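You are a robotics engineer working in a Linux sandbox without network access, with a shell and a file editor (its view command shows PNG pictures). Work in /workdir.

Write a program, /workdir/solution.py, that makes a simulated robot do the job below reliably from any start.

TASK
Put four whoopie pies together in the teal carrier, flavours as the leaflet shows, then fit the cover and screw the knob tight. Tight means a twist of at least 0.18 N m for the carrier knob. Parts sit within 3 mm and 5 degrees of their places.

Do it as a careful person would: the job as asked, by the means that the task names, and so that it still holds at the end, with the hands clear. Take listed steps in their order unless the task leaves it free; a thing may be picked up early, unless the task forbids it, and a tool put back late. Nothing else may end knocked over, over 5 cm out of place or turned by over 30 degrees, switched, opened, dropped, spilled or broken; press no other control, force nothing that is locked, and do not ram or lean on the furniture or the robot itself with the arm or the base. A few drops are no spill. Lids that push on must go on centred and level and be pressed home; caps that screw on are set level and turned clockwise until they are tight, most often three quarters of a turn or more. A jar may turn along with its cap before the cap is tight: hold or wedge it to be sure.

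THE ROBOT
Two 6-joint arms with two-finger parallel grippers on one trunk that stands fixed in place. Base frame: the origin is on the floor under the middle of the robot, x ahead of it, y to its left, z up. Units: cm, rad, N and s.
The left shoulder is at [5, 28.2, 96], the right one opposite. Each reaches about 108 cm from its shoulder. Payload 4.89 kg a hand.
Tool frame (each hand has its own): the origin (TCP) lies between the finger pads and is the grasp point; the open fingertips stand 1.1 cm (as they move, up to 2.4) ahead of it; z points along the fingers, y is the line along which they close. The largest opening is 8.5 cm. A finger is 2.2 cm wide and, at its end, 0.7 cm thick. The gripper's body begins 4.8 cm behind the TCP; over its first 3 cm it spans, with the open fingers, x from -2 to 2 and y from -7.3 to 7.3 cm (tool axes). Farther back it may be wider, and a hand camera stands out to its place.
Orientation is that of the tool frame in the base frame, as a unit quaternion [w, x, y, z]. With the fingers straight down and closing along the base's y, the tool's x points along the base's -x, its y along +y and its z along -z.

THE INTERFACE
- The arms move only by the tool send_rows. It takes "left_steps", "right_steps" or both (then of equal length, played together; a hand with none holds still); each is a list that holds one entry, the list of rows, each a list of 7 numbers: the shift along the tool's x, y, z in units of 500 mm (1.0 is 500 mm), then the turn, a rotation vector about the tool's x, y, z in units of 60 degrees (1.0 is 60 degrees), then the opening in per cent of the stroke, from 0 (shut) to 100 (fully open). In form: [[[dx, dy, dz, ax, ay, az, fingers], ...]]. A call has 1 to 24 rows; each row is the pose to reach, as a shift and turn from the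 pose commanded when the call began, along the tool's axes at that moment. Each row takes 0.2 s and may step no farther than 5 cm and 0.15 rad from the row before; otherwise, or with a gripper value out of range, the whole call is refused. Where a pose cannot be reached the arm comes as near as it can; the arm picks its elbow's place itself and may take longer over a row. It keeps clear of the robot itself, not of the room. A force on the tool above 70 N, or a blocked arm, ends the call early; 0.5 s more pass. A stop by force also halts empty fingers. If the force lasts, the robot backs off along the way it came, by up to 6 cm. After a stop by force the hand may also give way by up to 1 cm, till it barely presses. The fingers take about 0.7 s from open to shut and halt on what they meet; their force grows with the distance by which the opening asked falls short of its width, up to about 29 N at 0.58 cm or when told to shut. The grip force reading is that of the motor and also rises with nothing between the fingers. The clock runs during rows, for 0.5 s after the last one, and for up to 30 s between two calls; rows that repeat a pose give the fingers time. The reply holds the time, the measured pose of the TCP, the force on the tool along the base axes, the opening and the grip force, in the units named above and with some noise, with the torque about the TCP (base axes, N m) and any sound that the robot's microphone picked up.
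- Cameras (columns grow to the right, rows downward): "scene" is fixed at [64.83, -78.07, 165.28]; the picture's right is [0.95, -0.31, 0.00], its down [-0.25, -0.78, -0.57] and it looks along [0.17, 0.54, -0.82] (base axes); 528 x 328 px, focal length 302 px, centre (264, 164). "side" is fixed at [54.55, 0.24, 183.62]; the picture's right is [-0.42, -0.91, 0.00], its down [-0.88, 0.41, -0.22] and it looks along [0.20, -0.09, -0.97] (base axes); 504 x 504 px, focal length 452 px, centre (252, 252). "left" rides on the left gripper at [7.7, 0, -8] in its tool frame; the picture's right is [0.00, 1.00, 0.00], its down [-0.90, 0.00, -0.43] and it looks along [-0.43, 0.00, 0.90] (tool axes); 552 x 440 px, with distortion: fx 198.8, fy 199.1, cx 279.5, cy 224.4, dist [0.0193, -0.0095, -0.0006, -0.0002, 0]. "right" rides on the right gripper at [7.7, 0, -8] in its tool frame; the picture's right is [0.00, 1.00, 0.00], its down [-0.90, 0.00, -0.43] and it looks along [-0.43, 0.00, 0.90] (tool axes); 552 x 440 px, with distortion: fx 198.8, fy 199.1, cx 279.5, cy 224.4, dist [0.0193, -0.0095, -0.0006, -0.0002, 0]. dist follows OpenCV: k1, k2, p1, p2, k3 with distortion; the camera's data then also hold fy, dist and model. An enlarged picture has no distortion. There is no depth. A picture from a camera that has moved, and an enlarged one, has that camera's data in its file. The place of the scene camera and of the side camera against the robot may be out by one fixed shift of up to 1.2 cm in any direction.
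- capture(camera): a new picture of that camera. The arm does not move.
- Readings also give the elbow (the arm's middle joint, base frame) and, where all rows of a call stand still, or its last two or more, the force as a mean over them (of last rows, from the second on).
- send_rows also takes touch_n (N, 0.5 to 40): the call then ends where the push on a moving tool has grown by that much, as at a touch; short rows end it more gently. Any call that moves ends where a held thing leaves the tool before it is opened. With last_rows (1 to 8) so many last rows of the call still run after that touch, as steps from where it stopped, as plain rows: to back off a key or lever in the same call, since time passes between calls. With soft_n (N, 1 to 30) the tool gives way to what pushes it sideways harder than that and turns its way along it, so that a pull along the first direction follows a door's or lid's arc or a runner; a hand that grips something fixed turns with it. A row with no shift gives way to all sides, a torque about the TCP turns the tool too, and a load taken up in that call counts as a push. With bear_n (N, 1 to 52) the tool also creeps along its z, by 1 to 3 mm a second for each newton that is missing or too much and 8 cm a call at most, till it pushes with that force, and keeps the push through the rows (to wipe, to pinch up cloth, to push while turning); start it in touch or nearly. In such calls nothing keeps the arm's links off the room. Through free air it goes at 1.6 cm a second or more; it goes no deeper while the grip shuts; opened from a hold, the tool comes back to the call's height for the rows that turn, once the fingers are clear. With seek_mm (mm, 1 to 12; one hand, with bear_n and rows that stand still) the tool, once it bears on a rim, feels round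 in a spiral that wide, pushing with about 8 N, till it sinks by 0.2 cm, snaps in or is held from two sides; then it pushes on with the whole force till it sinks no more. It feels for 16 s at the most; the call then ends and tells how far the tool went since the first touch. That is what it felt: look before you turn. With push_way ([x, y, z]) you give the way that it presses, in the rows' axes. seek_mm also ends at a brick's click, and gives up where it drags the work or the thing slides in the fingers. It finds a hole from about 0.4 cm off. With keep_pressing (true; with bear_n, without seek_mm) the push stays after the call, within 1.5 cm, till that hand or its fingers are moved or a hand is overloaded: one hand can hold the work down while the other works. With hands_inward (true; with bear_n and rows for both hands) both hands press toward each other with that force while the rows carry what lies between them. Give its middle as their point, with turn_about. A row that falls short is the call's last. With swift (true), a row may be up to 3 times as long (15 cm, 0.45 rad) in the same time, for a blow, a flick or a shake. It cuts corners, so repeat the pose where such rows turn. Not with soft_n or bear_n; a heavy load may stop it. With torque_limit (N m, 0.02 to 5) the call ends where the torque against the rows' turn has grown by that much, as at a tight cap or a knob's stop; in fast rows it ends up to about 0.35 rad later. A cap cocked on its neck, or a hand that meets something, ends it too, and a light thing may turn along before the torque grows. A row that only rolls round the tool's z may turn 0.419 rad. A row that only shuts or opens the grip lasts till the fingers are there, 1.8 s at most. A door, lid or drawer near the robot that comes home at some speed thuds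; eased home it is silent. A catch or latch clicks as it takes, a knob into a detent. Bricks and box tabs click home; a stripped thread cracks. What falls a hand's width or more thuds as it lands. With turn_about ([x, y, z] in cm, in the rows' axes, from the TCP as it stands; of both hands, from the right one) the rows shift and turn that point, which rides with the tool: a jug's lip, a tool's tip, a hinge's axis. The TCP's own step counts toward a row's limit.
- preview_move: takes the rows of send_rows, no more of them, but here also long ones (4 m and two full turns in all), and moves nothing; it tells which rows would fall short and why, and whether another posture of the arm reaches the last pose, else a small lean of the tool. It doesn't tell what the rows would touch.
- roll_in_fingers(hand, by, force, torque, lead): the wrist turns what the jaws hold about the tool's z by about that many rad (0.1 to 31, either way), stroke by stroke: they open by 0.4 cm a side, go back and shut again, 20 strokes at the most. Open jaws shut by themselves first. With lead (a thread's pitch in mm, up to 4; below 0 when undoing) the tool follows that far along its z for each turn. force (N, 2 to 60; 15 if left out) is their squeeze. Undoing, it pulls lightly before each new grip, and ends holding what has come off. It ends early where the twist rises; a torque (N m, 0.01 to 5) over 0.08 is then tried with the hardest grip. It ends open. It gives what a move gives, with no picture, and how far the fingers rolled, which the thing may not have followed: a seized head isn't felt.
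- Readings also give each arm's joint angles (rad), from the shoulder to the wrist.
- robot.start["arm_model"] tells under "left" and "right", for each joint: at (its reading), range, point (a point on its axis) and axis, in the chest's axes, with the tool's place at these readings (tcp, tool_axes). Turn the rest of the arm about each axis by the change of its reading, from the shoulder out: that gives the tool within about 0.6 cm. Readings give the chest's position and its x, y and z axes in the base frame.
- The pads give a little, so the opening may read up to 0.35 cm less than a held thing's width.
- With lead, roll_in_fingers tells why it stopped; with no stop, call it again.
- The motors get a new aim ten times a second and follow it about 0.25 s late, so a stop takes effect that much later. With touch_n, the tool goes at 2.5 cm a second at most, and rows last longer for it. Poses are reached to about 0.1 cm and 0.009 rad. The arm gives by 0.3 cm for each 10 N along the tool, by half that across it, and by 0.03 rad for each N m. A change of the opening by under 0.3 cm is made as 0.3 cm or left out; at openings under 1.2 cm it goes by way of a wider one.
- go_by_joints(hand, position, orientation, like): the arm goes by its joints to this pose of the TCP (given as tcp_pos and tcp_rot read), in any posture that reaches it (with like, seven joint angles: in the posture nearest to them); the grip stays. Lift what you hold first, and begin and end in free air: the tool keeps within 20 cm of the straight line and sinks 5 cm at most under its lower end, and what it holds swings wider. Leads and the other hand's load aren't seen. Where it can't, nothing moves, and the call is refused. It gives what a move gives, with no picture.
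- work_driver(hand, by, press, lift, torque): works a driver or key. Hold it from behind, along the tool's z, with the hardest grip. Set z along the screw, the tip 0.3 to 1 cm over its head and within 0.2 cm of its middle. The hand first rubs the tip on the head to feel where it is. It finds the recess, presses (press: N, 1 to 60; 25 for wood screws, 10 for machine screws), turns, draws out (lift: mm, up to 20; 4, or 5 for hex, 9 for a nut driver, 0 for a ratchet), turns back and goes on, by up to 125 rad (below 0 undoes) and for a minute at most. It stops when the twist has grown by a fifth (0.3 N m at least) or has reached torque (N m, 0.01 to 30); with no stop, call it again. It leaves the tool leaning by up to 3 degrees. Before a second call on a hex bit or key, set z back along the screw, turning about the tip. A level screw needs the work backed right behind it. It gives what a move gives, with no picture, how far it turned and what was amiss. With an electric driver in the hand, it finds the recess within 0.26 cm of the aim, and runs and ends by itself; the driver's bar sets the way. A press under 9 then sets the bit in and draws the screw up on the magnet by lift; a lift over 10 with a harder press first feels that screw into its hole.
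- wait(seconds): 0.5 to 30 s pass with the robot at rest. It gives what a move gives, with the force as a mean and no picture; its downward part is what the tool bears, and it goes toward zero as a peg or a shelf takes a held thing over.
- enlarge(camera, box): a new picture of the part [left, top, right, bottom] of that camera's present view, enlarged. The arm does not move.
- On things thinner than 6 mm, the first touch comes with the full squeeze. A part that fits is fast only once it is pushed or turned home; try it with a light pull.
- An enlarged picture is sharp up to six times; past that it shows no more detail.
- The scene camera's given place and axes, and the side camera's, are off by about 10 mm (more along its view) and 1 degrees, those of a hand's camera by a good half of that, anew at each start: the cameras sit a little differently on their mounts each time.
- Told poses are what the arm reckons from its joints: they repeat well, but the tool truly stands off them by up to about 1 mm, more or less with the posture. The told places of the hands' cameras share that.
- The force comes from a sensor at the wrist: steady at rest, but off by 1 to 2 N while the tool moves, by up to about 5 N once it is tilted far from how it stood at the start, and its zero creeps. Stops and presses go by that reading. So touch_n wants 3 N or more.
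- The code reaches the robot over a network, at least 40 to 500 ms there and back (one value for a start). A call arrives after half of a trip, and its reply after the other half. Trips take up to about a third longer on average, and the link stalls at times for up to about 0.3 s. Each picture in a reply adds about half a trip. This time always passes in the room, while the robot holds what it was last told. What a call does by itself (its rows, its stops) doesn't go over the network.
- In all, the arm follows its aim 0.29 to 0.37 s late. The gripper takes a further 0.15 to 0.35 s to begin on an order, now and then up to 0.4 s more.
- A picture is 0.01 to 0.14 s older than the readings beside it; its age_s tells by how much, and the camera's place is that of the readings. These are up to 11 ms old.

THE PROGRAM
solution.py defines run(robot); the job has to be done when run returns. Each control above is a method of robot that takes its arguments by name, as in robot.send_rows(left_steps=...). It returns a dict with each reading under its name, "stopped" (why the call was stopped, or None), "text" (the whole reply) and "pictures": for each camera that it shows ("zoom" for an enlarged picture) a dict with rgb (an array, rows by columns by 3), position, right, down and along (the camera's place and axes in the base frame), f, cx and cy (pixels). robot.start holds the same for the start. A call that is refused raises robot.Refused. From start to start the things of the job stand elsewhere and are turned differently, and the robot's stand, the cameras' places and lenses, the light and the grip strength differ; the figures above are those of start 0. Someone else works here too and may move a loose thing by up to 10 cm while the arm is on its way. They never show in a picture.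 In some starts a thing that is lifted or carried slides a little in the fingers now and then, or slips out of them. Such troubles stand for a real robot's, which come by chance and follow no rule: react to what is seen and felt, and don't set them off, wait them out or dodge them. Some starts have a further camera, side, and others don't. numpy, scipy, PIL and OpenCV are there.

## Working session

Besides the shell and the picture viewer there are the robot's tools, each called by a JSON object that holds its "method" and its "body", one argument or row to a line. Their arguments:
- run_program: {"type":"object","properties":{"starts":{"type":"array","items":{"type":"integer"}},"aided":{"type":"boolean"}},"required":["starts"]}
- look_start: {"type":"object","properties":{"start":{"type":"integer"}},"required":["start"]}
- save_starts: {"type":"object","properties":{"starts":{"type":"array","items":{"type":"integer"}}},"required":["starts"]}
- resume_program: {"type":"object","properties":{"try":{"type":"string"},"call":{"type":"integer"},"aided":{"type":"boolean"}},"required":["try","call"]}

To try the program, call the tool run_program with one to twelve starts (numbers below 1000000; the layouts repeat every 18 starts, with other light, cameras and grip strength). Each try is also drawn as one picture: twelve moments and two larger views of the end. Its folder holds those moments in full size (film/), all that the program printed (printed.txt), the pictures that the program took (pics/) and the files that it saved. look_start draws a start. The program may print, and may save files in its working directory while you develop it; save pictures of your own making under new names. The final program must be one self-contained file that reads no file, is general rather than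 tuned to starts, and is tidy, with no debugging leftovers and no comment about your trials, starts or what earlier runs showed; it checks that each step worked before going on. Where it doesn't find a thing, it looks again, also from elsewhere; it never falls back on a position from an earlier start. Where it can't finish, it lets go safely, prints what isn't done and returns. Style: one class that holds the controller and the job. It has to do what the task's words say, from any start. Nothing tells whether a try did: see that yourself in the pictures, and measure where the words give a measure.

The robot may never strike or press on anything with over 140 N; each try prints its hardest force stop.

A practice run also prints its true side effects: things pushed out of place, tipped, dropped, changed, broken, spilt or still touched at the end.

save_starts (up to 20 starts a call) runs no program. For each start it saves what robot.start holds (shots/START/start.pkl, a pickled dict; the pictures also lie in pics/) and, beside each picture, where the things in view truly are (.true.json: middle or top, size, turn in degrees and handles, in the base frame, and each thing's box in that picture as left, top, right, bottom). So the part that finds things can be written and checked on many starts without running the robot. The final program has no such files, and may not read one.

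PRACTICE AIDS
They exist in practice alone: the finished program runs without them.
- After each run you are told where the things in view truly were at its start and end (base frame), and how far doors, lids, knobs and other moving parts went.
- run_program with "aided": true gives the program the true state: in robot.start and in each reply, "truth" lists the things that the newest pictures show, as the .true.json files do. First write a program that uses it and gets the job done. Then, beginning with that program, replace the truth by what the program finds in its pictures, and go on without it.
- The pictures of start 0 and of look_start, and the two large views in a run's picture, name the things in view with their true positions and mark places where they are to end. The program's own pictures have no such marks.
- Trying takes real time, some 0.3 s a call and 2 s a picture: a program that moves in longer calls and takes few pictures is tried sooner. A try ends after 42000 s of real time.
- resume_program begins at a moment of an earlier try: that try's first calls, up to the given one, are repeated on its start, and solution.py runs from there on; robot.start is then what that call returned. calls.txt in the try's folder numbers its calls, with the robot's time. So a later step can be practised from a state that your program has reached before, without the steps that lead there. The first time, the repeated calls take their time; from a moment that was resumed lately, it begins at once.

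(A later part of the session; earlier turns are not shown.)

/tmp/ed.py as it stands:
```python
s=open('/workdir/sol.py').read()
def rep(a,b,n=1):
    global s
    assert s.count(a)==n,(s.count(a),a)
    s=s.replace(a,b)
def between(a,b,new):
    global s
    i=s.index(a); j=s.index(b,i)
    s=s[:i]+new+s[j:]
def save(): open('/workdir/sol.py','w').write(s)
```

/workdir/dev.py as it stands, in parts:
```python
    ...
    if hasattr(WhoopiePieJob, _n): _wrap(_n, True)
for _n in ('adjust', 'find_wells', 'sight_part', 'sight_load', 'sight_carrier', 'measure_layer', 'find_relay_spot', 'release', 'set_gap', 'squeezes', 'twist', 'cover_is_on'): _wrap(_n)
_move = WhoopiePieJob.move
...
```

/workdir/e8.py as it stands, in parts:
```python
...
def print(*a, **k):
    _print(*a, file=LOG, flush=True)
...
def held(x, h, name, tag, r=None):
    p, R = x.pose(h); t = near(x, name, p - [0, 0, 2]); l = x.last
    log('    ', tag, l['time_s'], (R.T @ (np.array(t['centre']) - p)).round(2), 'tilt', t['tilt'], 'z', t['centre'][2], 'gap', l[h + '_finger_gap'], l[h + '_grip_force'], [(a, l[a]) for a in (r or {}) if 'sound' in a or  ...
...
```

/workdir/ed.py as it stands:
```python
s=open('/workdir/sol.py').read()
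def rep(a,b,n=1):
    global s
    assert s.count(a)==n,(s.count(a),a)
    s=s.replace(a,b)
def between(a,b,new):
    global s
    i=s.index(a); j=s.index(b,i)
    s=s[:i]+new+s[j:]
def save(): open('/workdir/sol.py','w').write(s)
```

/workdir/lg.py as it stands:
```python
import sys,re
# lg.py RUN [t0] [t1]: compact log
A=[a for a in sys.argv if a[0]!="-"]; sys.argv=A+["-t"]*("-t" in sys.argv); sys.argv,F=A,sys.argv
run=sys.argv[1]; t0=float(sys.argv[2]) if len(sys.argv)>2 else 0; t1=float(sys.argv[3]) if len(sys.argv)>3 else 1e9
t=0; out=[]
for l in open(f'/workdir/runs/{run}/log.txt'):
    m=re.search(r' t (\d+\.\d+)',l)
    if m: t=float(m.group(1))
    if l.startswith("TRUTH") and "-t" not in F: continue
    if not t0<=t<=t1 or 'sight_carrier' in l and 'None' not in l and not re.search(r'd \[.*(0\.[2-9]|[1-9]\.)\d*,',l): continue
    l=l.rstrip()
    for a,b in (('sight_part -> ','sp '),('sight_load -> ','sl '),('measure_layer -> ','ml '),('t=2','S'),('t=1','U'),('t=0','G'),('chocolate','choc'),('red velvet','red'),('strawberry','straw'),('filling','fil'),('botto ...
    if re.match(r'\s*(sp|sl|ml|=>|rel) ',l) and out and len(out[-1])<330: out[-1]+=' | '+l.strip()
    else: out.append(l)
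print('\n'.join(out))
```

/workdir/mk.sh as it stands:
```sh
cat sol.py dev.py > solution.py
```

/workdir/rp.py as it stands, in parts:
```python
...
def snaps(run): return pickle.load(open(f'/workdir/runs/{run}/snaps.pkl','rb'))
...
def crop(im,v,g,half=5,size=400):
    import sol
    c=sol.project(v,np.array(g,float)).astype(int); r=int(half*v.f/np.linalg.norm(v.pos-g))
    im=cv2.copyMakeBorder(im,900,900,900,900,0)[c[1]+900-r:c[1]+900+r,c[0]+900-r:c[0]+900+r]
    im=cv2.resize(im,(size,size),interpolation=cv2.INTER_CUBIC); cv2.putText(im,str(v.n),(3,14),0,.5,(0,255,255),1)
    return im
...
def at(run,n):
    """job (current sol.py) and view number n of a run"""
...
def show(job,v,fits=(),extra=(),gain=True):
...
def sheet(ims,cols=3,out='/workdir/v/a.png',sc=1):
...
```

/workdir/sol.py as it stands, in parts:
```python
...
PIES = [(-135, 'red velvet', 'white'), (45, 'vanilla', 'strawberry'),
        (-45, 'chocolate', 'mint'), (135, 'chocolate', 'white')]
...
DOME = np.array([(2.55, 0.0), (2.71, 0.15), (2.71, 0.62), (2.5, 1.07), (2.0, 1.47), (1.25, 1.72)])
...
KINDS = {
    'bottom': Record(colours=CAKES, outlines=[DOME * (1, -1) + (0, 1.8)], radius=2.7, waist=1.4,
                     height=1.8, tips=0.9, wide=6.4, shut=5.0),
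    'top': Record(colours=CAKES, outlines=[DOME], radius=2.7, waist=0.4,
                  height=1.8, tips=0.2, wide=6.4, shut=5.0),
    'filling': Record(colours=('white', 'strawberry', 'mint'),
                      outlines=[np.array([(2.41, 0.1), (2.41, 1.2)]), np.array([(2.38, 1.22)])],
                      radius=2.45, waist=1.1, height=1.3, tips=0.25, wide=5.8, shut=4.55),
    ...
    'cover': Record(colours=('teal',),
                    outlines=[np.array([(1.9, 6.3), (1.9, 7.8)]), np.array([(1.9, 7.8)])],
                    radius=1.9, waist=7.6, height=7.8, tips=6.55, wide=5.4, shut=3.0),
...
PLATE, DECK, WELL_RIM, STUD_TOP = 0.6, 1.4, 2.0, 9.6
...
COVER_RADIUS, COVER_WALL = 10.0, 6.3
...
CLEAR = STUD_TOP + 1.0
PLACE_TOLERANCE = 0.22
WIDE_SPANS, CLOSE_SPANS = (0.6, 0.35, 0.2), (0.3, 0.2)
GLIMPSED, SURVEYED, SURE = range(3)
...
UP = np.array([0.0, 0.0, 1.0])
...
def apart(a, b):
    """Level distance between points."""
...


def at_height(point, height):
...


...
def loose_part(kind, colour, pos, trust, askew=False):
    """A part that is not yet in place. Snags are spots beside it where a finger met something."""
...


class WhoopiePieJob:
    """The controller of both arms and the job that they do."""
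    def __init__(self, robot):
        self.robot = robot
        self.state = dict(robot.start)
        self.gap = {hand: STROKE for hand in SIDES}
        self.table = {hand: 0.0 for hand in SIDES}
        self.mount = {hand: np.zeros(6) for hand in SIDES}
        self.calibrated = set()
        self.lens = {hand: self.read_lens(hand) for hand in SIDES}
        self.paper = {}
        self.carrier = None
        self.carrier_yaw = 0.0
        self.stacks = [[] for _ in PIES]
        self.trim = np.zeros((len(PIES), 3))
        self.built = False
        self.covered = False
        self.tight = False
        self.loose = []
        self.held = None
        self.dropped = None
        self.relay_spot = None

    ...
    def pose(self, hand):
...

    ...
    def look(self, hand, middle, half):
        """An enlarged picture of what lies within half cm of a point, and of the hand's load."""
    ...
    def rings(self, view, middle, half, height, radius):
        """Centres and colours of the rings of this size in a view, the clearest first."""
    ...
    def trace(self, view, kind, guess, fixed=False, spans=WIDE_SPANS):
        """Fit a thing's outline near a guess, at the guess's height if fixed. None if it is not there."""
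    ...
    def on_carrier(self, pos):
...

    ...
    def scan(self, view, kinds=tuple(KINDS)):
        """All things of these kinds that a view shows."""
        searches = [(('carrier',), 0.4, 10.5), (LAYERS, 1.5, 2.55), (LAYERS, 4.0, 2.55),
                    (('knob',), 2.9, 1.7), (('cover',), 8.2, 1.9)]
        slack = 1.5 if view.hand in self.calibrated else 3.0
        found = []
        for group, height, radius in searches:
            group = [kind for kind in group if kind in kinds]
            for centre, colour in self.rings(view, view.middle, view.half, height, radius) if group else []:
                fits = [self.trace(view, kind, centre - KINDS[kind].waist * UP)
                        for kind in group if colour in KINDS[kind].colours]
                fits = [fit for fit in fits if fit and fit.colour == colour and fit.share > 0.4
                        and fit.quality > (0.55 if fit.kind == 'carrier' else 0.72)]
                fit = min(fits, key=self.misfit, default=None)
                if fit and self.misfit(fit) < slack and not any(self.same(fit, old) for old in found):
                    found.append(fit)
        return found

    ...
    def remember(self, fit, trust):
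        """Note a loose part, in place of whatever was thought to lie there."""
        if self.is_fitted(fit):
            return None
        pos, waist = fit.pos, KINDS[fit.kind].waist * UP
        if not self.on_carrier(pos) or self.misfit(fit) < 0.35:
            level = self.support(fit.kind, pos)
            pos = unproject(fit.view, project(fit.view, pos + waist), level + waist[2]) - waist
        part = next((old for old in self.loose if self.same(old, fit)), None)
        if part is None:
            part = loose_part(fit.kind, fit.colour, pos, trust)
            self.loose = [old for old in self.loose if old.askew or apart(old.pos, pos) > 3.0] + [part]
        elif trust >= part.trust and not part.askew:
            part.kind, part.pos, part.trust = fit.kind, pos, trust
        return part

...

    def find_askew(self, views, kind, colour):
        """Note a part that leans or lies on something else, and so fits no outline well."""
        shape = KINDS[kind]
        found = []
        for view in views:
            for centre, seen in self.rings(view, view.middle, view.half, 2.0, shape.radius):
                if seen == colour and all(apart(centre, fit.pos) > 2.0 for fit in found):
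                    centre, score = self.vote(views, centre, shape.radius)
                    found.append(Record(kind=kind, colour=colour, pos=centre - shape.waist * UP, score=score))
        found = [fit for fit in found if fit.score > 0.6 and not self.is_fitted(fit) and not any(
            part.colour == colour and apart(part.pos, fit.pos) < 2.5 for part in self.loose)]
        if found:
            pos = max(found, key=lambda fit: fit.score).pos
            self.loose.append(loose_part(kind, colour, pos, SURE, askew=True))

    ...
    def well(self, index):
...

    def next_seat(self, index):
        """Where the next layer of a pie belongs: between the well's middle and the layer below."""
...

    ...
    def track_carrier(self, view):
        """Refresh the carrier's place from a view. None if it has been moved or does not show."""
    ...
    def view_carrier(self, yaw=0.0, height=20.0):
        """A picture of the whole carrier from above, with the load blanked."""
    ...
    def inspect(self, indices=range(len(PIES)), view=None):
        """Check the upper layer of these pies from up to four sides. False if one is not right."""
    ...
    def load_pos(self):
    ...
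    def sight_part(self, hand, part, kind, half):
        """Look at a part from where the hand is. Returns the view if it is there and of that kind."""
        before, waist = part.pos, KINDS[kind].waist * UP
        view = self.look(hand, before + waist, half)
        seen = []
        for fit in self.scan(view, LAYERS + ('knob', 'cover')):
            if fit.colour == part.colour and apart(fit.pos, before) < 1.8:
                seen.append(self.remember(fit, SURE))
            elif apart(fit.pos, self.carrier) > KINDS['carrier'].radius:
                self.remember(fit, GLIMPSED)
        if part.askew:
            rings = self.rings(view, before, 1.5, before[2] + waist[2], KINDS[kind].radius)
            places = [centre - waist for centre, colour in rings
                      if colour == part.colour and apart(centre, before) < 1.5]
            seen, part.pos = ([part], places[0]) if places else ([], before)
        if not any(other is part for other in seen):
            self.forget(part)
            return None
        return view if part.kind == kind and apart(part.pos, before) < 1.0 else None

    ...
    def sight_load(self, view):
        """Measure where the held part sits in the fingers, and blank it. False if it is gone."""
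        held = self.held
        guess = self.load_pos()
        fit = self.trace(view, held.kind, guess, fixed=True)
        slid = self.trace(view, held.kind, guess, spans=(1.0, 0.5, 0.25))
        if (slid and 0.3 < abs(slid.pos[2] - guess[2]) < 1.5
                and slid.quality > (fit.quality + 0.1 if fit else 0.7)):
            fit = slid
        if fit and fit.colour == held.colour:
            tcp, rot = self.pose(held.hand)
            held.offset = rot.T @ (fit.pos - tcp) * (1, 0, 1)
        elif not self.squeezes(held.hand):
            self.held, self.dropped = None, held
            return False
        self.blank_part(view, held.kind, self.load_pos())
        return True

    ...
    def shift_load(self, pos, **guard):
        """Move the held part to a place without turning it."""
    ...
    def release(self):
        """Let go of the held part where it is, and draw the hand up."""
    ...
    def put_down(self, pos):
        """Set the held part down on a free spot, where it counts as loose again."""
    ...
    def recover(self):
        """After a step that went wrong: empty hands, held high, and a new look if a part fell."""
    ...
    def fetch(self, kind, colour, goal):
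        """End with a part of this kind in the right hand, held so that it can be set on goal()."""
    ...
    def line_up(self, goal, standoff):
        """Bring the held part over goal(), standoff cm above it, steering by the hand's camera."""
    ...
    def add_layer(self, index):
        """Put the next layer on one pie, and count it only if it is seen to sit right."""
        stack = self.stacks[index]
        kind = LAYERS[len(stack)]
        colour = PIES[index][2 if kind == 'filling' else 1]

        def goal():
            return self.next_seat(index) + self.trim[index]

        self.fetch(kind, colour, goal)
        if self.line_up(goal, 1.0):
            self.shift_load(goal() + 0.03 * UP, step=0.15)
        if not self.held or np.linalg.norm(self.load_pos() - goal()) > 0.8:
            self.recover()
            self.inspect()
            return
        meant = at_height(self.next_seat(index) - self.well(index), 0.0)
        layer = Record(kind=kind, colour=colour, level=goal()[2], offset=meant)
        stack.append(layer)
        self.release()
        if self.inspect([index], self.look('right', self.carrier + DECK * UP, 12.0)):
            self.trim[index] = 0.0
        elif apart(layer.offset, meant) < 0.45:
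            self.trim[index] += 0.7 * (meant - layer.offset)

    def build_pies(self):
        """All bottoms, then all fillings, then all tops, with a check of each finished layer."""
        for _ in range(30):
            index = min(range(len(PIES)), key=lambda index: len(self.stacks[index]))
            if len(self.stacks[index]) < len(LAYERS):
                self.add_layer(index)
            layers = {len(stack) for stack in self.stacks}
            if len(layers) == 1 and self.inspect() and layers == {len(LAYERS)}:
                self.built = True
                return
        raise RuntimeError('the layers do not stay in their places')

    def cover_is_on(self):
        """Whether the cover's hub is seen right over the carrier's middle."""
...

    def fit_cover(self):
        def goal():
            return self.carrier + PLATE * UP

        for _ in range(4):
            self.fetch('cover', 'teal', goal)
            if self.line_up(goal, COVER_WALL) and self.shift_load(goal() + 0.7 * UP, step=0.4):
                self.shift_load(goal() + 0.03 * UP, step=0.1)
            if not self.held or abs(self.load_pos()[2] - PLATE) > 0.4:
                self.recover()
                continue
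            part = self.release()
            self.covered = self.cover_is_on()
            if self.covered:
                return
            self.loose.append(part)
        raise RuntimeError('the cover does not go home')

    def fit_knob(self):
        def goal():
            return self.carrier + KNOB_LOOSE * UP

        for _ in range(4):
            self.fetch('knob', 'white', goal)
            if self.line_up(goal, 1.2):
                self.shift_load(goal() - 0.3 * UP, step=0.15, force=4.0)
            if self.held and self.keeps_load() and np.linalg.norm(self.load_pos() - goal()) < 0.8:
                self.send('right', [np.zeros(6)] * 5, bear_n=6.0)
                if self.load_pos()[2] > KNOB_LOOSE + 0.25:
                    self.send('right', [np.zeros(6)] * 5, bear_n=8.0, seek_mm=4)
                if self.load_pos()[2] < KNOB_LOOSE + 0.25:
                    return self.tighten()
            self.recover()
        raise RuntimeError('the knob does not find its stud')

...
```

```bash
cd /workdir; cat > q.py <<'EOF'
import re,glob,numpy as np
from rp import *
import sol
R=[]
for d in sorted(glob.glob('runs/020_start*')):
    run=d[5:]; S=snaps(run); rows=[]
    for n in sorted(S):
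        snap,a,call,who=S[n]
        if who!='add_layer': continue
        # the layer just placed
        nxt=S.get(n+1)
        st=snap['stacks']
        tcp=snap['state']['right_tcp_pos']; q=snap['state']['right_tcp_rot']
        job=sol.WhoopiePieJob.__new__(sol.WhoopiePieJob); vars(job).update(snap)
        pos,rot=job.pose('right')
        i=int(np.argmin([sol.apart(pos,job.well(k)) for k in range(4)]))
        meant=st[i][-1].offset+snap['trim'][i]
        k=n+1
        while k in S and S[k][3] in('view_carrier',) : k+=1
        if k not in S: continue
        s2=S[k][0]['stacks'][i]
        if len(s2)<len(st[i]): continue
        got=s2[len(st[i])-1].offset
        yaw=np.degrees(np.arctan2(-rot[0,1],rot[1,1])); lean=np.degrees(np.arcsin(-rot[2,0]))
        rows.append((len(st[i])-1,i,*(got-meant)[:2],yaw,lean))
    rows=np.array(rows); R.append(rows)
    print(run); print(' x',' '.join('%5.2f'%v for v in rows[:,2])); print(' y',' '.join('%5.2f'%v for v in rows[:,3])); print(' yaw',' '.join('%d/%d'%(v,w) for v,w in rows[:,4:6].round()))
for g in (0,.2,.3,.4,.5,.6):
    E={0:[],1:[],2:[]}
    for rows in R:
        t=np.zeros(2)
        for r in rows:
            e=r[2:4]+t; E[int(r[0])].append(e); t-=g*e
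    print(g,[(np.mean(E[k],0).round(3).tolist(),np.sqrt(np.mean(np.square(E[k]),0)).round(3).tolist()) for k in E])
EOF
python q.py
```

```text
020_start20
 x -0.09 -0.06 -0.05 -0.02 -0.01  0.00 -0.04 -0.14 -0.02 -0.19 -0.09 -0.09
 y  0.07 -0.03 -0.04 -0.06 -0.06 -0.06  0.05  0.01 -0.09  0.10  0.15  0.14
 yaw 0/0 0/0 -5/0 -5/0 0/0 0/0 -5/0 -5/0 0/0 0/8 -45/8 -35/0
020_start21
 x  0.07  0.02  0.03 -0.04  0.04  0.02 -0.03 -0.05  0.01  0.01  0.06  0.00
 y  0.03  0.04 -0.06 -0.02  0.13  0.00  0.06  0.03  0.03  0.06 -0.05  0.06
 yaw 10/0 15/4 90/8 10/0 10/0 10/0 0/0 0/0 10/0 10/0 -20/0 -20/0
020_start22
 x -0.06 -0.05 -0.04 -0.08 -0.06 -0.05 -0.00 -0.05  0.01 -0.11 -0.07 -0.08
 y  0.01 -0.03 -0.06 -0.01 -0.03 -0.03 -0.00  0.04 -0.03 -0.02  0.04  0.14
 yaw 0/0 0/8 -10/0 -10/8 0/0 0/8 -10/0 -10/0 0/0 0/8 -40/0 -40/0
020_start23
 x  0.10  0.05 -0.04  0.03 -0.01 -0.04  0.00 -0.05 -0.11  0.01  0.08  0.00
 y  0.01 -0.02  0.05  0.01  0.00 -0.01  0.06  0.04  0.03 -0.06  0.12  0.05
 yaw 0/0 0/0 0/0 0/0 0/0 0/0 0/0 0/0 0/0 10/8 -30/0 -25/4
020_start24
 x  0.06  0.05 -0.03 -0.06 -0.03 -0.09 -0.04 -0.06  0.03 -0.03 -0.09 -0.04
 y -0.07 -0.11 -0.03  0.04 -0.00 -0.05  0.01  0.02  0.04 -0.08 -0.02  0.07
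 yaw 0/0 5/8 75/8 -10/0 0/0 0/8 -10/0 -5/0 0/0 0/8 -45/8 -40/0
020_start26
 x -0.01  0.03 -0.01  0.03  0.05 -0.05 -0.05 -0.08  0.05  0.01 -0.04 -0.10
 y  0.05 -0.06 -0.03  0.01 -0.03  0.04 -0.00 -0.02  0.02 -0.05  0.07  0.01
 yaw 0/0 0/4 0/0 0/0 0/0 0/4 0/0 0/0 0/0 0/4 -35/0 -35/0
020_start27
 x  0.02  0.06 -0.03 -0.08  0.04 -0.05 -0.01 -0.08 -0.04 -0.08  0.01 -0.03
 y -0.03  0.02  0.02 -0.04 -0.02 -0.03 -0.03  0.03 -0.03 -0.07 -0.08  0.06
 yaw 0/0 0/0 -20/4 -15/0 0/0 0/0 -15/0 -15/0 0/0 0/0 -45/0 -45/0
020_start28
 x -0.00 -0.04 -0.02 -0.07 -0.03 -0.06  0.00 -0.09  0.03 -0.03  0.03 -0.09
 y -0.03 -0.10 -0.06 -0.03  0.02 -0.02 -0.07  0.02  0.02 -0.06  0.04  0.04
 yaw 0/0 0/0 -5/0 -5/0 0/0 0/0 -5/0 -5/0 0/0 0/4 -35/0 -40/0
020_start32
 x  0.04  0.05  0.02  0.06 -0.04 -0.05  0.01  0.01 -0.02  0.02 -0.03 -0.01
 y  0.05  0.00  0.02  0.03  0.10  0.07  0.04 -0.03  0.02  0.06  0.04  0.00
 yaw 0/0 0/0 0/0 0/0 0/0 0/0 0/0 0/0 0/0 10/8 -35/8 -30/0
020_start33
 x  0.04  0.01  0.02  0.02 -0.06 -0.06 -0.07 -0.08
 y  0.01  0.02 -0.03 -0.01  0.03 -0.01  0.02  0.03
 yaw 0/0 0/0 0/0 0/0 0/0 0/0 0/0 0/0
020_start36
 x -0.03  0.03 -0.12 -0.01  0.01 -0.03 -0.15 -0.12  0.00 -0.05  0.00 -0.09
 y  0.08  0.08  0.01  0.08  0.04  0.02  0.05  0.06  0.05  0.07  0.02  0.09
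 yaw 0/0 5/8 0/0 0/0 0/0 10/8 0/0 0/0 0/0 5/8 -40/8 -30/0
020_start37
 x  0.02 -0.01  0.01  0.02  0.09  0.13 -0.02 -0.05 -0.01 -0.04 -0.02 -0.02
 y  0.01  0.01  0.05  0.01 -0.01  0.10  0.01  0.05  0.10  0.02  0.07  0.12
 yaw 0/0 0/8 -5/0 -5/4 0/0 5/8 -5/0 -5/0 0/0 0/8 -35/0 -35/0
0 [([-0.003, -0.003], [0.048, 0.044]), ([-0.033, 0.014], [0.061, 0.045]), ([-0.028, 0.03], [0.06, 0.068])]
0.2 [([-0.005, -0.003], [0.046, 0.043]), ([-0.026, 0.013], [0.055, 0.043]), ([-0.006, 0.02], [0.052, 0.064])]
0.3 [([-0.005, -0.003], [0.046, 0.043]), ([-0.023, 0.012], [0.054, 0.043]), ([-0.001, 0.018], [0.053, 0.064])]
0.4 [([-0.006, -0.002], [0.046, 0.043]), ([-0.02, 0.012], [0.054, 0.045]), ([0.002, 0.016], [0.055, 0.064])]
0.5 [([-0.006, -0.002], [0.047, 0.044]), ([-0.018, 0.011], [0.054, 0.046]), ([0.004, 0.015], [0.058, 0.065])]
0.6 [([-0.006, -0.002], [0.048, 0.045]), ([-0.016, 0.01], [0.054, 0.047]), ([0.005, 0.014], [0.061, 0.067])]
```

```bash
cd /workdir; cat > q.py <<'EOF'
import re,glob,numpy as np
from rp import *
import sol
D={}
for d in sorted(glob.glob('runs/020_start*')):
    L=[l for l in open(d+'/log.txt')]
    last=None; per={}
    for l in L:
        m=re.search(r'sight_part -> right <.*?(\[.*?\]).*> (\w+) (13|5)\.00 = view',l)
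        if m:
            p=np.array(eval(m[1]))
            if m[3]=='13': last=p
            elif last is not None:
                per.setdefault(m[2],[]).append(p[0]-last[0]); D.setdefault(m[2],[]).append(p[0]-last[0]); last=None
    S=snaps(d[5:]); t=S[max(S)][0]['table']
    print(d,{k:round(np.median(v),3) for k,v in per.items()},round(t['right'],2),round(t['left'],2),S[max(S)][0]['mount']['right'][:3].round(2))
print({k:(np.median(v).round(3),np.mean(v).round(3)) for k,v in D.items()})
EOF
python q.py | sed 's/np.float64//g'
```

```text
runs/020_start20 {'bottom': (0.025), 'filling': (0.055), 'top': (0.04), 'cover': (0.03), 'knob': (0.06)} 74.15 73.96 [-0.03  0.23 -0.27]
runs/020_start21 {'bottom': (0.005), 'filling': (0.05), 'top': (0.025), 'cover': (0.0), 'knob': (0.01)} 74.02 74.17 [-0.41  0.15 -0.49]
runs/020_start22 {'bottom': (0.03), 'filling': (0.055), 'top': (0.035), 'cover': (0.02), 'knob': (0.11)} 74.08 73.95 [-0.39  0.3  -0.28]
runs/020_start23 {'bottom': (0.0), 'filling': (0.0), 'top': (0.02), 'cover': (0.03), 'knob': (0.01)} 74.09 74.12 [-0.18  0.17 -0.86]
runs/020_start24 {'bottom': (0.015), 'filling': (0.03), 'top': (0.03), 'cover': (0.0), 'knob': (-0.01)} 74.04 74.17 [ 0.47 -0.44 -0.4 ]
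runs/020_start26 {'bottom': (0.015), 'filling': (0.015), 'top': (0.04), 'cover': (-0.01)} 73.98 74.18 [ 0.17  0.43 -0.12]
runs/020_start27 {'bottom': (0.0), 'filling': (0.03), 'top': (0.03), 'cover': (0.02), 'knob': (0.05)} 74.07 74.11 [-0.4  -0.53 -0.85]
runs/020_start28 {'bottom': (0.02), 'filling': (0.02), 'top': (0.04), 'cover': (-0.02), 'knob': (0.03)} 74.11 74.04 [-0.19 -0.3   0.85]
runs/020_start32 {'bottom': (0.01), 'filling': (0.025), 'top': (0.025), 'cover': (-0.02), 'knob': (0.02)} 74.06 74.12 [ 0.56 -0.81  0.13]
runs/020_start33 {'bottom': (0.005), 'filling': (0.015)} 73.93 74.04 [ 0.44  0.53 -0.06]
runs/020_start36 {'bottom': (0.02), 'filling': (0.025), 'top': (0.04), 'cover': (-0.01), 'knob': (0.04)} 74.05 74.09 [-0.39  0.62  0.11]
runs/020_start37 {'bottom': (0.005), 'filling': (0.02), 'top': (0.03), 'cover': (0.0), 'knob': (0.02)} 74.05 74.11 [ 0.28 -0.08 -1.42]
{'bottom': ((0.01), (0.012)), 'filling': ((0.02), (0.027)), 'top': ((0.03), (0.032)), 'cover': ((0.0), (0.004)), 'knob': ((0.025), (0.034))}
```

```bash
cd /workdir; cat > q.py <<'EOF'
import re,glob,numpy as np
from rp import *
import sol
D={}
for d in sorted(glob.glob('runs/020_start*'))[:12]:
    run=d[5:]; S=snaps(run)
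    for n in sorted(S):
        snap,a,call,who=S[n]
        if who!='sight_part': continue
        job,v=at(run,n)
        parts=[p for p in job.loose if sol.apart(p.pos,a[1])<.1 and not job.on_carrier(p.pos)]
        if not parts: continue
        p=parts[0]
        f=job.trace(v,p.kind,p.pos)
        if f and f.quality>.7: D.setdefault((p.kind,a[2],a[0]),[]).append(f.pos[2])
for k in sorted(D): print(k,len(D[k]),np.percentile(D[k],[0,10,50,90,100]).round(2))
EOF
time python q.py | sed 's/np.float64//g'
```

```text
('bottom', 5.0, 'left') 15 [0.3  0.31 0.36 0.39 0.4 ]
('bottom', 5.0, 'right') 48 [0.33 0.34 0.36 0.4  0.42]
('bottom', 13.0, 'left') 15 [0.21 0.29 0.31 0.34 0.35]
('bottom', 13.0, 'right') 52 [0.2  0.23 0.32 0.37 0.39]
('cover', 5.0, 'right') 11 [0.16 0.17 0.2  0.23 0.23]
('cover', 13.0, 'right') 11 [0.15 0.16 0.21 0.22 0.26]
('filling', 5.0, 'right') 48 [0.3  0.34 0.39 0.43 0.54]
('filling', 13.0, 'right') 49 [0.18 0.3  0.43 0.63 0.74]
('knob', 5.0, 'left') 20 [0.4  0.41 0.45 0.51 0.54]
('knob', 5.0, 'right') 10 [0.46 0.46 0.49 0.56 0.9 ]
('knob', 13.0, 'left') 20 [0.55 0.58 0.63 1.59 1.63]
('knob', 13.0, 'right') 10 [-0.01  0.44  0.55  1.63  2.15]
('top', 5.0, 'left') 35 [0.38 0.42 0.46 0.48 0.5 ]
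('top', 5.0, 'right') 45 [0.27 0.43 0.46 0.49 0.51]
('top', 13.0, 'left') 35 [0.31 0.34 0.41 0.46 0.49]
('top', 13.0, 'right') 46 [0.17 0.34 0.45 0.48 0.55]
real	0m19.994s
user	0m18.455s
sys	0m0.473s
```

```bash
cd /workdir; cat > q.py <<'EOF'
import re,glob,numpy as np
for d in sorted(glob.glob('runs/01[6-9]_start*')+glob.glob('runs/020_start*')):
    last=None
    for l in open(d+'/log.txt'):
        m=re.search(r'^\s*pick (\w+) <(.*?)> (\w+) (\d+) t (\S+)',l)
        if m: kind=m[3]; lean=m[4]; t=m[5]; last=None; hand=m[1]
        m=re.search(r'(pick|sight_load) -> (\S*) ?= True (\[.*?\])',l)
        if m:
            p=np.array(eval(m[3]))
            if last is not None and np.linalg.norm(p-last)>.17: print(d[5:],hand,kind,lean,t,m[2],last,'->',p)
            last=p
EOF
python q.py
```

```text
Traceback (most recent call last):
  File "/workdir/q.py", line 4, in <module>
    for l in open(d+'/log.txt'):
             ~~~~^^^^^^^^^^^^^^
FileNotFoundError: [Errno 2] No such file or directory: 'runs/016_start2/log.txt'
```

```bash
cd /workdir; sed -i "s/for d in sorted(glob.glob('runs\/01\[6-9\]_start\*')+glob.glob('runs\/020_start\*')):/for d in [f[:-8] for f in sorted(glob.glob('runs\/0[12]*_start*\/log.txt'))]:/" q.py; python q.py
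```

```text
Traceback (most recent call last):
  File "/workdir/q.py", line 10, in <module>
    if last is not None and np.linalg.norm(p-last)>.17: print(d[5:],hand,kind,lean,t,m[2],last,'->',p)
                                                                    ^^^^
NameError: name 'hand' is not defined
```

```bash
cd /workdir; sed -i "s/^    last=None$/    last=None; hand=kind=lean=t='?'/" q.py; python q.py
```

```text
012_start9 ? ? ? ?  [0.15 0.   3.06] -> [-0.05 -0.    3.17]
018_start7 right bottom 0 177.90 view35 [ 0.05 -0.    3.  ] -> [-0.06  0.    3.45]
020_start20 right knob 0 803.60 view115 [-0.   -0.    3.97] -> [0.31 0.   3.5 ]
020_start20 right knob 0 803.60 view116 [0.31 0.   3.5 ] -> [ 0.14 -0.    3.86]
020_start28 right top 8 574.90 view86 [ 0.11 -0.    2.42] -> [0.12 0.   2.82]
020_start28 right top 0 623.20 view95 [-0.01  0.    2.32] -> [-0.01  0.    2.77]
```

```bash
cd /workdir; python lg.py 020_start28 570 700 | cut -c1-520
```

```text
 recover t 573.30
 pick R <choc S top [77.26,16.01,0.4]> top 8 t 574.90 | sp R <choc S top [77.26,15.99,0.4]> top 13 = v83 | sp R <choc S top [77.3,15.98,0.4]> top 5 = v84 | => True [0.16,0.0,2.41] 4.88 1.70 yaw-0 lean8 | sl v85 = True [0.11,-0.0,2.42] 4.88 1.70 | sl v86 = True [0.12,0.0,2.82] 4.88 1.30 | rel <top choc [83.32,-21.27,4.58] S>
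 inspect [2] t 610.90 | ml v87 2 = [-0.1,0.07] | ml v88 2 = [-0.13,0.12] | ml v89 2 = [-0.13,0.08] | ml v90 2 = [-0.13,0.13] | => False
add_layer 2 t 623.20
 pick R <top choc [83.2,-21.12,4.5] G> top 0 t 623.20 | sp R <top choc [83.19,-21.16,4.5] S> top 13 = v91 | sp R <top choc [83.22,-21.16,4.5] S> top 5 = v92 | => True [-0.01,0.0,2.32] 5.03 1.70 yaw-40 lean-0 | sl v93 = True [-0.04,0.0,2.32] 5.03 1.50 | sl v94 = True [-0.01,0.0,2.32] 5.03 1.40 | sl v95 = True [-0.01,0.0,2.77] 5 0.70
      ~ move R [83.44,-21.42,6.85] None True calls 4 off [0.0,0.02,0.04] yaw-35 lean-0 lower | rel <top choc [83.44,-21.4,4.13] S>
 inspect [2] t 662.60 | ml v96 2 = [0.13,-0.17] | ml v97 2 = [0.11,-0.13] | => True
add_layer 3 t 666.40
 find_relay_spot -> <choc U top [71.09,26.62,0.4]> top = [66.82,10.21,0.4]
 pick L <choc U top [71.09,26.62,0.4]> top 0 t 672.20 | sp L <choc S top [71.1,26.55,0.4]> top 13 = v99 | sp L <choc S top [71.14,26.57,0.4]> top 5 = v100 | => True [-0.03,0.0,2.28] 5.12 1.50 yaw-0 lean0
 put_down [66.82,10.21,0.4] t 692.70 | rel <top choc [66.85,10.23,0.46] S>
```

```bash
cd /workdir; cat > q.py <<'EOF'
from rp import *
import sol,glob
ims=[]
for d in sorted(glob.glob('runs/020_start*')):
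    run=d[5:]; S=snaps(run)
    for n in sorted(S):
        if S[n][0]['held'] and S[n][0]['held'].kind=='knob' and S[n][3]=='line_up':
            job,v=at(run,n); g=job.load_pos()
            f=job.trace(v,'knob',g,fixed=True); s=job.trace(v,'knob',g,spans=(1,.5,.25))
            print(run,n,f and (round(f.quality,2),round(f.share,2),(f.pos-g).round(2),len(np.unique(f.edge.rings,axis=0))),s and (round(s.quality,2),(s.pos-g).round(2)))
            if len(ims)<8 and run in('020_start20','020_start21','020_start22','020_start23'): ims.append(crop(show(job,v,[f]),v,g+[0,0,2],3.5,330))
sheet(ims,4)
EOF
python q.py | sed 's/np.float64//g; s/array//g'
```

```text
020_start20 115 ((0.64), (0.55), ([-0.07, -0.04,  0.  ]), 3) ((0.81), ([-0.31,  0.02,  0.47]))
020_start20 116 ((0.72), (0.49), ([-0.14, -0.01,  0.  ]), 2) ((0.94), ([ 0.16, -0.03, -0.35]))
020_start21 116 ((1.0), (0.56), ([-0.06,  0.07,  0.  ]), 3) ((1.0), ([-0.12,  0.05,  0.08]))
020_start21 117 ((0.87), (0.56), ([-0.02,  0.07,  0.  ]), 3) ((0.87), ([-0.11,  0.06,  0.09]))
020_start22 116 ((0.93), (0.56), ([-0.07, -0.01,  0.  ]), 3) ((0.98), ([-0.13,  0.01,  0.09]))
020_start22 117 ((0.96), (0.56), ([0.03, 0.03, 0.  ]), 3) ((0.96), ([-0.11,  0.03,  0.16]))
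020_start23 121 ((0.65), (0.56), ([0.03, 0.06, 0.  ]), 3) ((0.96), ([-0.22,  0.06,  0.28]))
020_start23 122 ((0.88), (0.58), ([-0.09,  0.11,  0.  ]), 3) ((0.98), ([-0.17,  0.08,  0.12]))
020_start24 117 ((0.83), (0.55), ([-0.03, -0.01,  0.  ]), 4) ((0.92), ([-0.2 , -0.02,  0.26]))
020_start24 118 ((0.94), (0.55), ([ 0.01, -0.03,  0.  ]), 4) ((0.83), ([-0.16, -0.03,  0.22]))
020_start27 128 ((1.0), (0.58), ([-0.11, -0.01,  0.  ]), 4) ((1.0), ([-0.23, -0.03,  0.17]))
020_start27 129 ((0.96), (0.58), ([-0.04,  0.  ,  0.  ]), 4) ((0.91), ([-0.17, -0.01,  0.17]))
020_start28 119 ((0.92), (0.55), ([-0.01, -0.03,  0.  ]), 4) ((1.0), ([-0.15, -0.02,  0.19]))
020_start28 120 ((0.96), (0.54), ([ 0.03, -0.03,  0.  ]), 4) ((0.83), ([-0.18, -0.03,  0.21]))
020_start32 107 ((1.0), (0.56), ([-0.03,  0.07,  0.  ]), 4) ((1.0), ([-0.19,  0.08,  0.17]))
020_start32 108 ((0.92), (0.55), ([0.04, 0.04, 0.  ]), 4) ((0.9), ([-0.18,  0.05,  0.21]))
020_start36 119 ((1.0), (0.56), ([0.02, 0.09, 0.  ]), 3) ((0.76), ([-0.88,  0.02,  1.75]))
020_start36 120 ((0.93), (0.56), ([-0.03,  0.07,  0.  ]), 3) ((0.94), ([-0.15,  0.07,  0.13]))
020_start37 152 ((0.91), (0.57), ([-0.1 ,  0.04,  0.  ]), 3) ((0.72), ([-1.1 ,  0.09,  1.82]))
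020_start37 153 ((0.93), (0.56), ([-0.01,  0.03,  0.  ]), 3) ((0.85), ([-0.07,  0.04,  0.07]))
```

View /workdir/v/a.png

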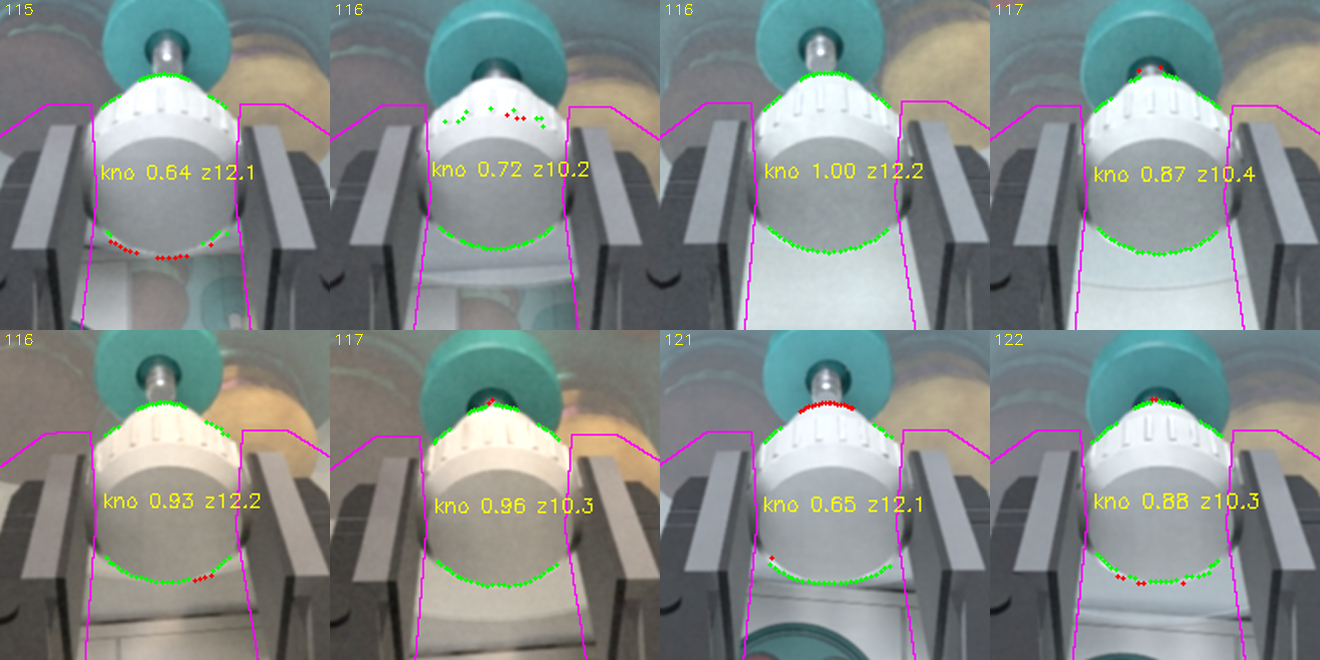

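```bash
cd /workdir; cp sol.py sol_v4.py; cat > q.py <<'EOF'
exec(open('/workdir/ed.py').read())
# shapes
rep("outlines=[DOME], radius=2.7, waist=0.4,","outlines=[DOME + (0, 0.1)], radius=2.7, waist=0.5,")
rep("np.array([(2.41, 0.1), (2.41, 1.2)]), np.array([(2.38, 1.22)])","np.array([(2.41, 0.15), (2.41, 1.25)]), np.array([(2.38, 1.27)])")
rep("np.array([(1.9, 6.3), (1.9, 7.8)]), np.array([(1.9, 7.8)])","np.array([(1.88, 6.3), (1.88, 7.8)]), np.array([(1.88, 7.8)])")
rep("PLACE_TOLERANCE = 0.22","PLACE_TOLERANCE = 0.2")
rep("fit.quality > (0.55 if fit.kind == 'carrier' else 0.72)]","fit.quality > (0.55 if colour == 'teal' else 0.72)]")
# glimpses
rep("""        if part is None:
            part = loose_part(fit.kind, fit.colour, pos, trust)
""","""        if part is None and trust == GLIMPSED and any(
                old.colour == fit.colour and apart(old.pos, pos) < 3.0 for old in self.loose):
            return None
        if part is None:
            part = loose_part(fit.kind, fit.colour, pos, trust)
""")
# askew
rep('''    def find_askew(self''','''    def ring_near(self, view, point, radius, colour):
        """The centre of a ring of this size and colour next to a point, or None."""
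        return next((centre for centre, seen in self.rings(view, point, 1.5, point[2], radius)
                     if seen == colour and apart(centre, point) < 1.5), None)

    def find_askew(self''')
rep("""                    found.append(Record(kind=kind, colour=colour, pos=centre - shape.waist * UP, score=score))
""","""                    if self.ring_near(view, centre, shape.radius, colour) is not None:
                        found.append(Record(kind=kind, colour=colour, score=score,
                                            pos=centre - shape.waist * UP))
""")
between("            rings = self.rings(view, before, 1.5","        if not any(other is part for other in seen)","""            centre = self.ring_near(view, before + waist, KINDS[kind].radius, part.colour)
            seen, part.pos = ([], before) if centre is None else ([part], centre - waist)
""")
# slides
rep("0.3 < abs(slid.pos[2] - guess[2]) < 1.5","0.3 < guess[2] - slid.pos[2] < 1.5")
# trim
rep("self.trim = np.zeros((len(PIES), 3))","self.trim = np.zeros(3)")
rep("return self.next_seat(index) + self.trim[index]","return self.next_seat(index) + at_height(self.pose('right')[1] @ self.trim, 0.0)")
between("        if self.inspect([index], self.look(","    def build_pies","""        rot = self.pose('right')[1]
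        good = self.inspect([index], self.look('right', self.carrier + DECK * UP, 12.0))
        if apart(layer.offset, meant) < 0.45:
            self.trim += (0.3 if good else 0.5) * rot.T @ (meant - layer.offset)

""")
rep('''        """Put the next layer on one pie, and count it only if it is seen to sit right."""
''','''        """Put the next layer on one pie, and count it only if it is seen to sit right.

        The miss that is seen, in the tool's axes, trims the aim for the layers that follow.
        """
''')
rep('''with a check of each finished layer."""
''','''with a check of each finished layer."""
        self.built = False
''')
between("    def fit_cover(self):","    def fit_knob",'''    def pies_are_whole(self):
        """Whether each top is seen through the cover, still where it was put."""
        doubtful = list(range(len(PIES)))
        for yaw in (0, 50, -50, 80, -80):
            view = self.view_carrier(yaw)
            for index in list(doubtful) if self.track_carrier(view) else []:
                top = self.stacks[index][-1]
                seat = self.well(index) + top.offset + top.level * UP
                fit = self.trace(view, 'top', seat, fixed=True)
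                if fit and apart(fit.pos, seat) < PLACE_TOLERANCE:
                    doubtful.remove(index)
            if not doubtful:
                return True
        return False

    def fit_cover(self):
        """Set the cover on. If that has moved a pie, take it off again and mend the pie."""
        def goal():
            return self.carrier + PLATE * UP

        home = None
        for _ in range(5):
            self.fetch('cover', 'teal', goal)
            home = self.held.source if home is None else home
            if self.line_up(goal, COVER_WALL) and self.shift_load(goal() + 0.7 * UP, step=0.4):
                self.shift_load(goal() + 0.03 * UP, step=0.1)
            if not self.held or abs(self.load_pos()[2] - PLATE) > 0.4:
                self.recover()
                continue
            part = self.release()
            self.covered = self.cover_is_on()
            if self.covered and self.pies_are_whole():
                return
            self.loose.append(part)
            if self.covered:
                self.covered = False
                self.fetch('cover', 'teal', lambda: home)
                self.put_down(home)
                self.recover()
                self.build_pies()
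        raise RuntimeError('the cover does not go home over whole pies')

''')
save()
EOF
python q.py; sed -i "s/'twist', 'cover_is_on')/'twist', 'cover_is_on', 'pies_are_whole')/" dev.py; sh mk.sh; python -c "import solution"; 
cat > q.py <<'EOF'
from rp import *
import sol,glob
# tops through the cover, in all recorded covered views
for d in sorted(glob.glob('runs/020_start*')):
    run=d[5:]; S=snaps(run)
    for n in sorted(S):
        if S[n][0]['built'] and S[n][3]=='view_carrier' and not S[n][0]['held']:
            job,v=at(run,n); r=job.track_carrier(v); out=[]
            for i in range(4):
                top=job.stacks[i][-1]; seat=job.well(i)+top.offset+top.level*sol.UP
                f=job.trace(v,'top',seat,fixed=True); out.append(f and '%.2f/%.2f'%(f.quality,sol.apart(f.pos,seat)))
            print(run,n,bool(r),out)
EOF
python q.py
```

```text
020_start20 109 True ['0.81/0.03', '0.79/0.06', '0.72/0.04', '0.71/0.06']
020_start21 110 True ['0.94/0.03', '0.95/0.04', '0.86/0.05', '0.79/0.01']
020_start22 110 True ['1.00/0.02', '0.82/0.02', '0.81/0.03', '0.69/0.04']
020_start23 115 True ['0.97/0.02', '0.85/0.04', '0.85/0.04', '0.77/0.02']
020_start24 111 True ['0.98/0.86', '0.60/1.07', None, '0.70/0.54']
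020_start26 127 True ['0.76/0.01', '0.82/0.03', '0.77/0.01', '0.76/0.01']
020_start27 122 True ['0.93/0.01', '0.80/0.05', '0.92/0.01', '0.71/0.02']
020_start28 112 True ['0.94/0.01', '0.79/0.06', '0.90/0.02', '0.74/0.02']
020_start32 101 True ['0.86/0.02', '0.81/0.04', '0.83/0.04', '0.96/0.01']
020_start36 113 True ['0.93/0.02', '0.73/0.03', '0.84/0.03', '0.75/0.04']
020_start37 119 True ['1.00/0.02', '0.80/0.06', '0.76/0.06', '0.76/0.03']
020_start37 120 True ['1.00/0.02', '0.82/0.08', '0.80/0.07', '0.89/0.02']
020_start37 127 True ['1.00/0.02', '0.80/0.06', '0.75/0.06', '0.76/0.03']
020_start37 134 True ['1.00/0.02', '0.78/0.07', '0.75/0.06', '0.77/0.03']
020_start37 135 True ['1.00/0.03', '0.84/0.07', '0.78/0.07', '0.90/0.02']
020_start37 146 True ['0.93/0.01', '0.74/0.04', '0.77/0.01', '0.73/0.02']
```

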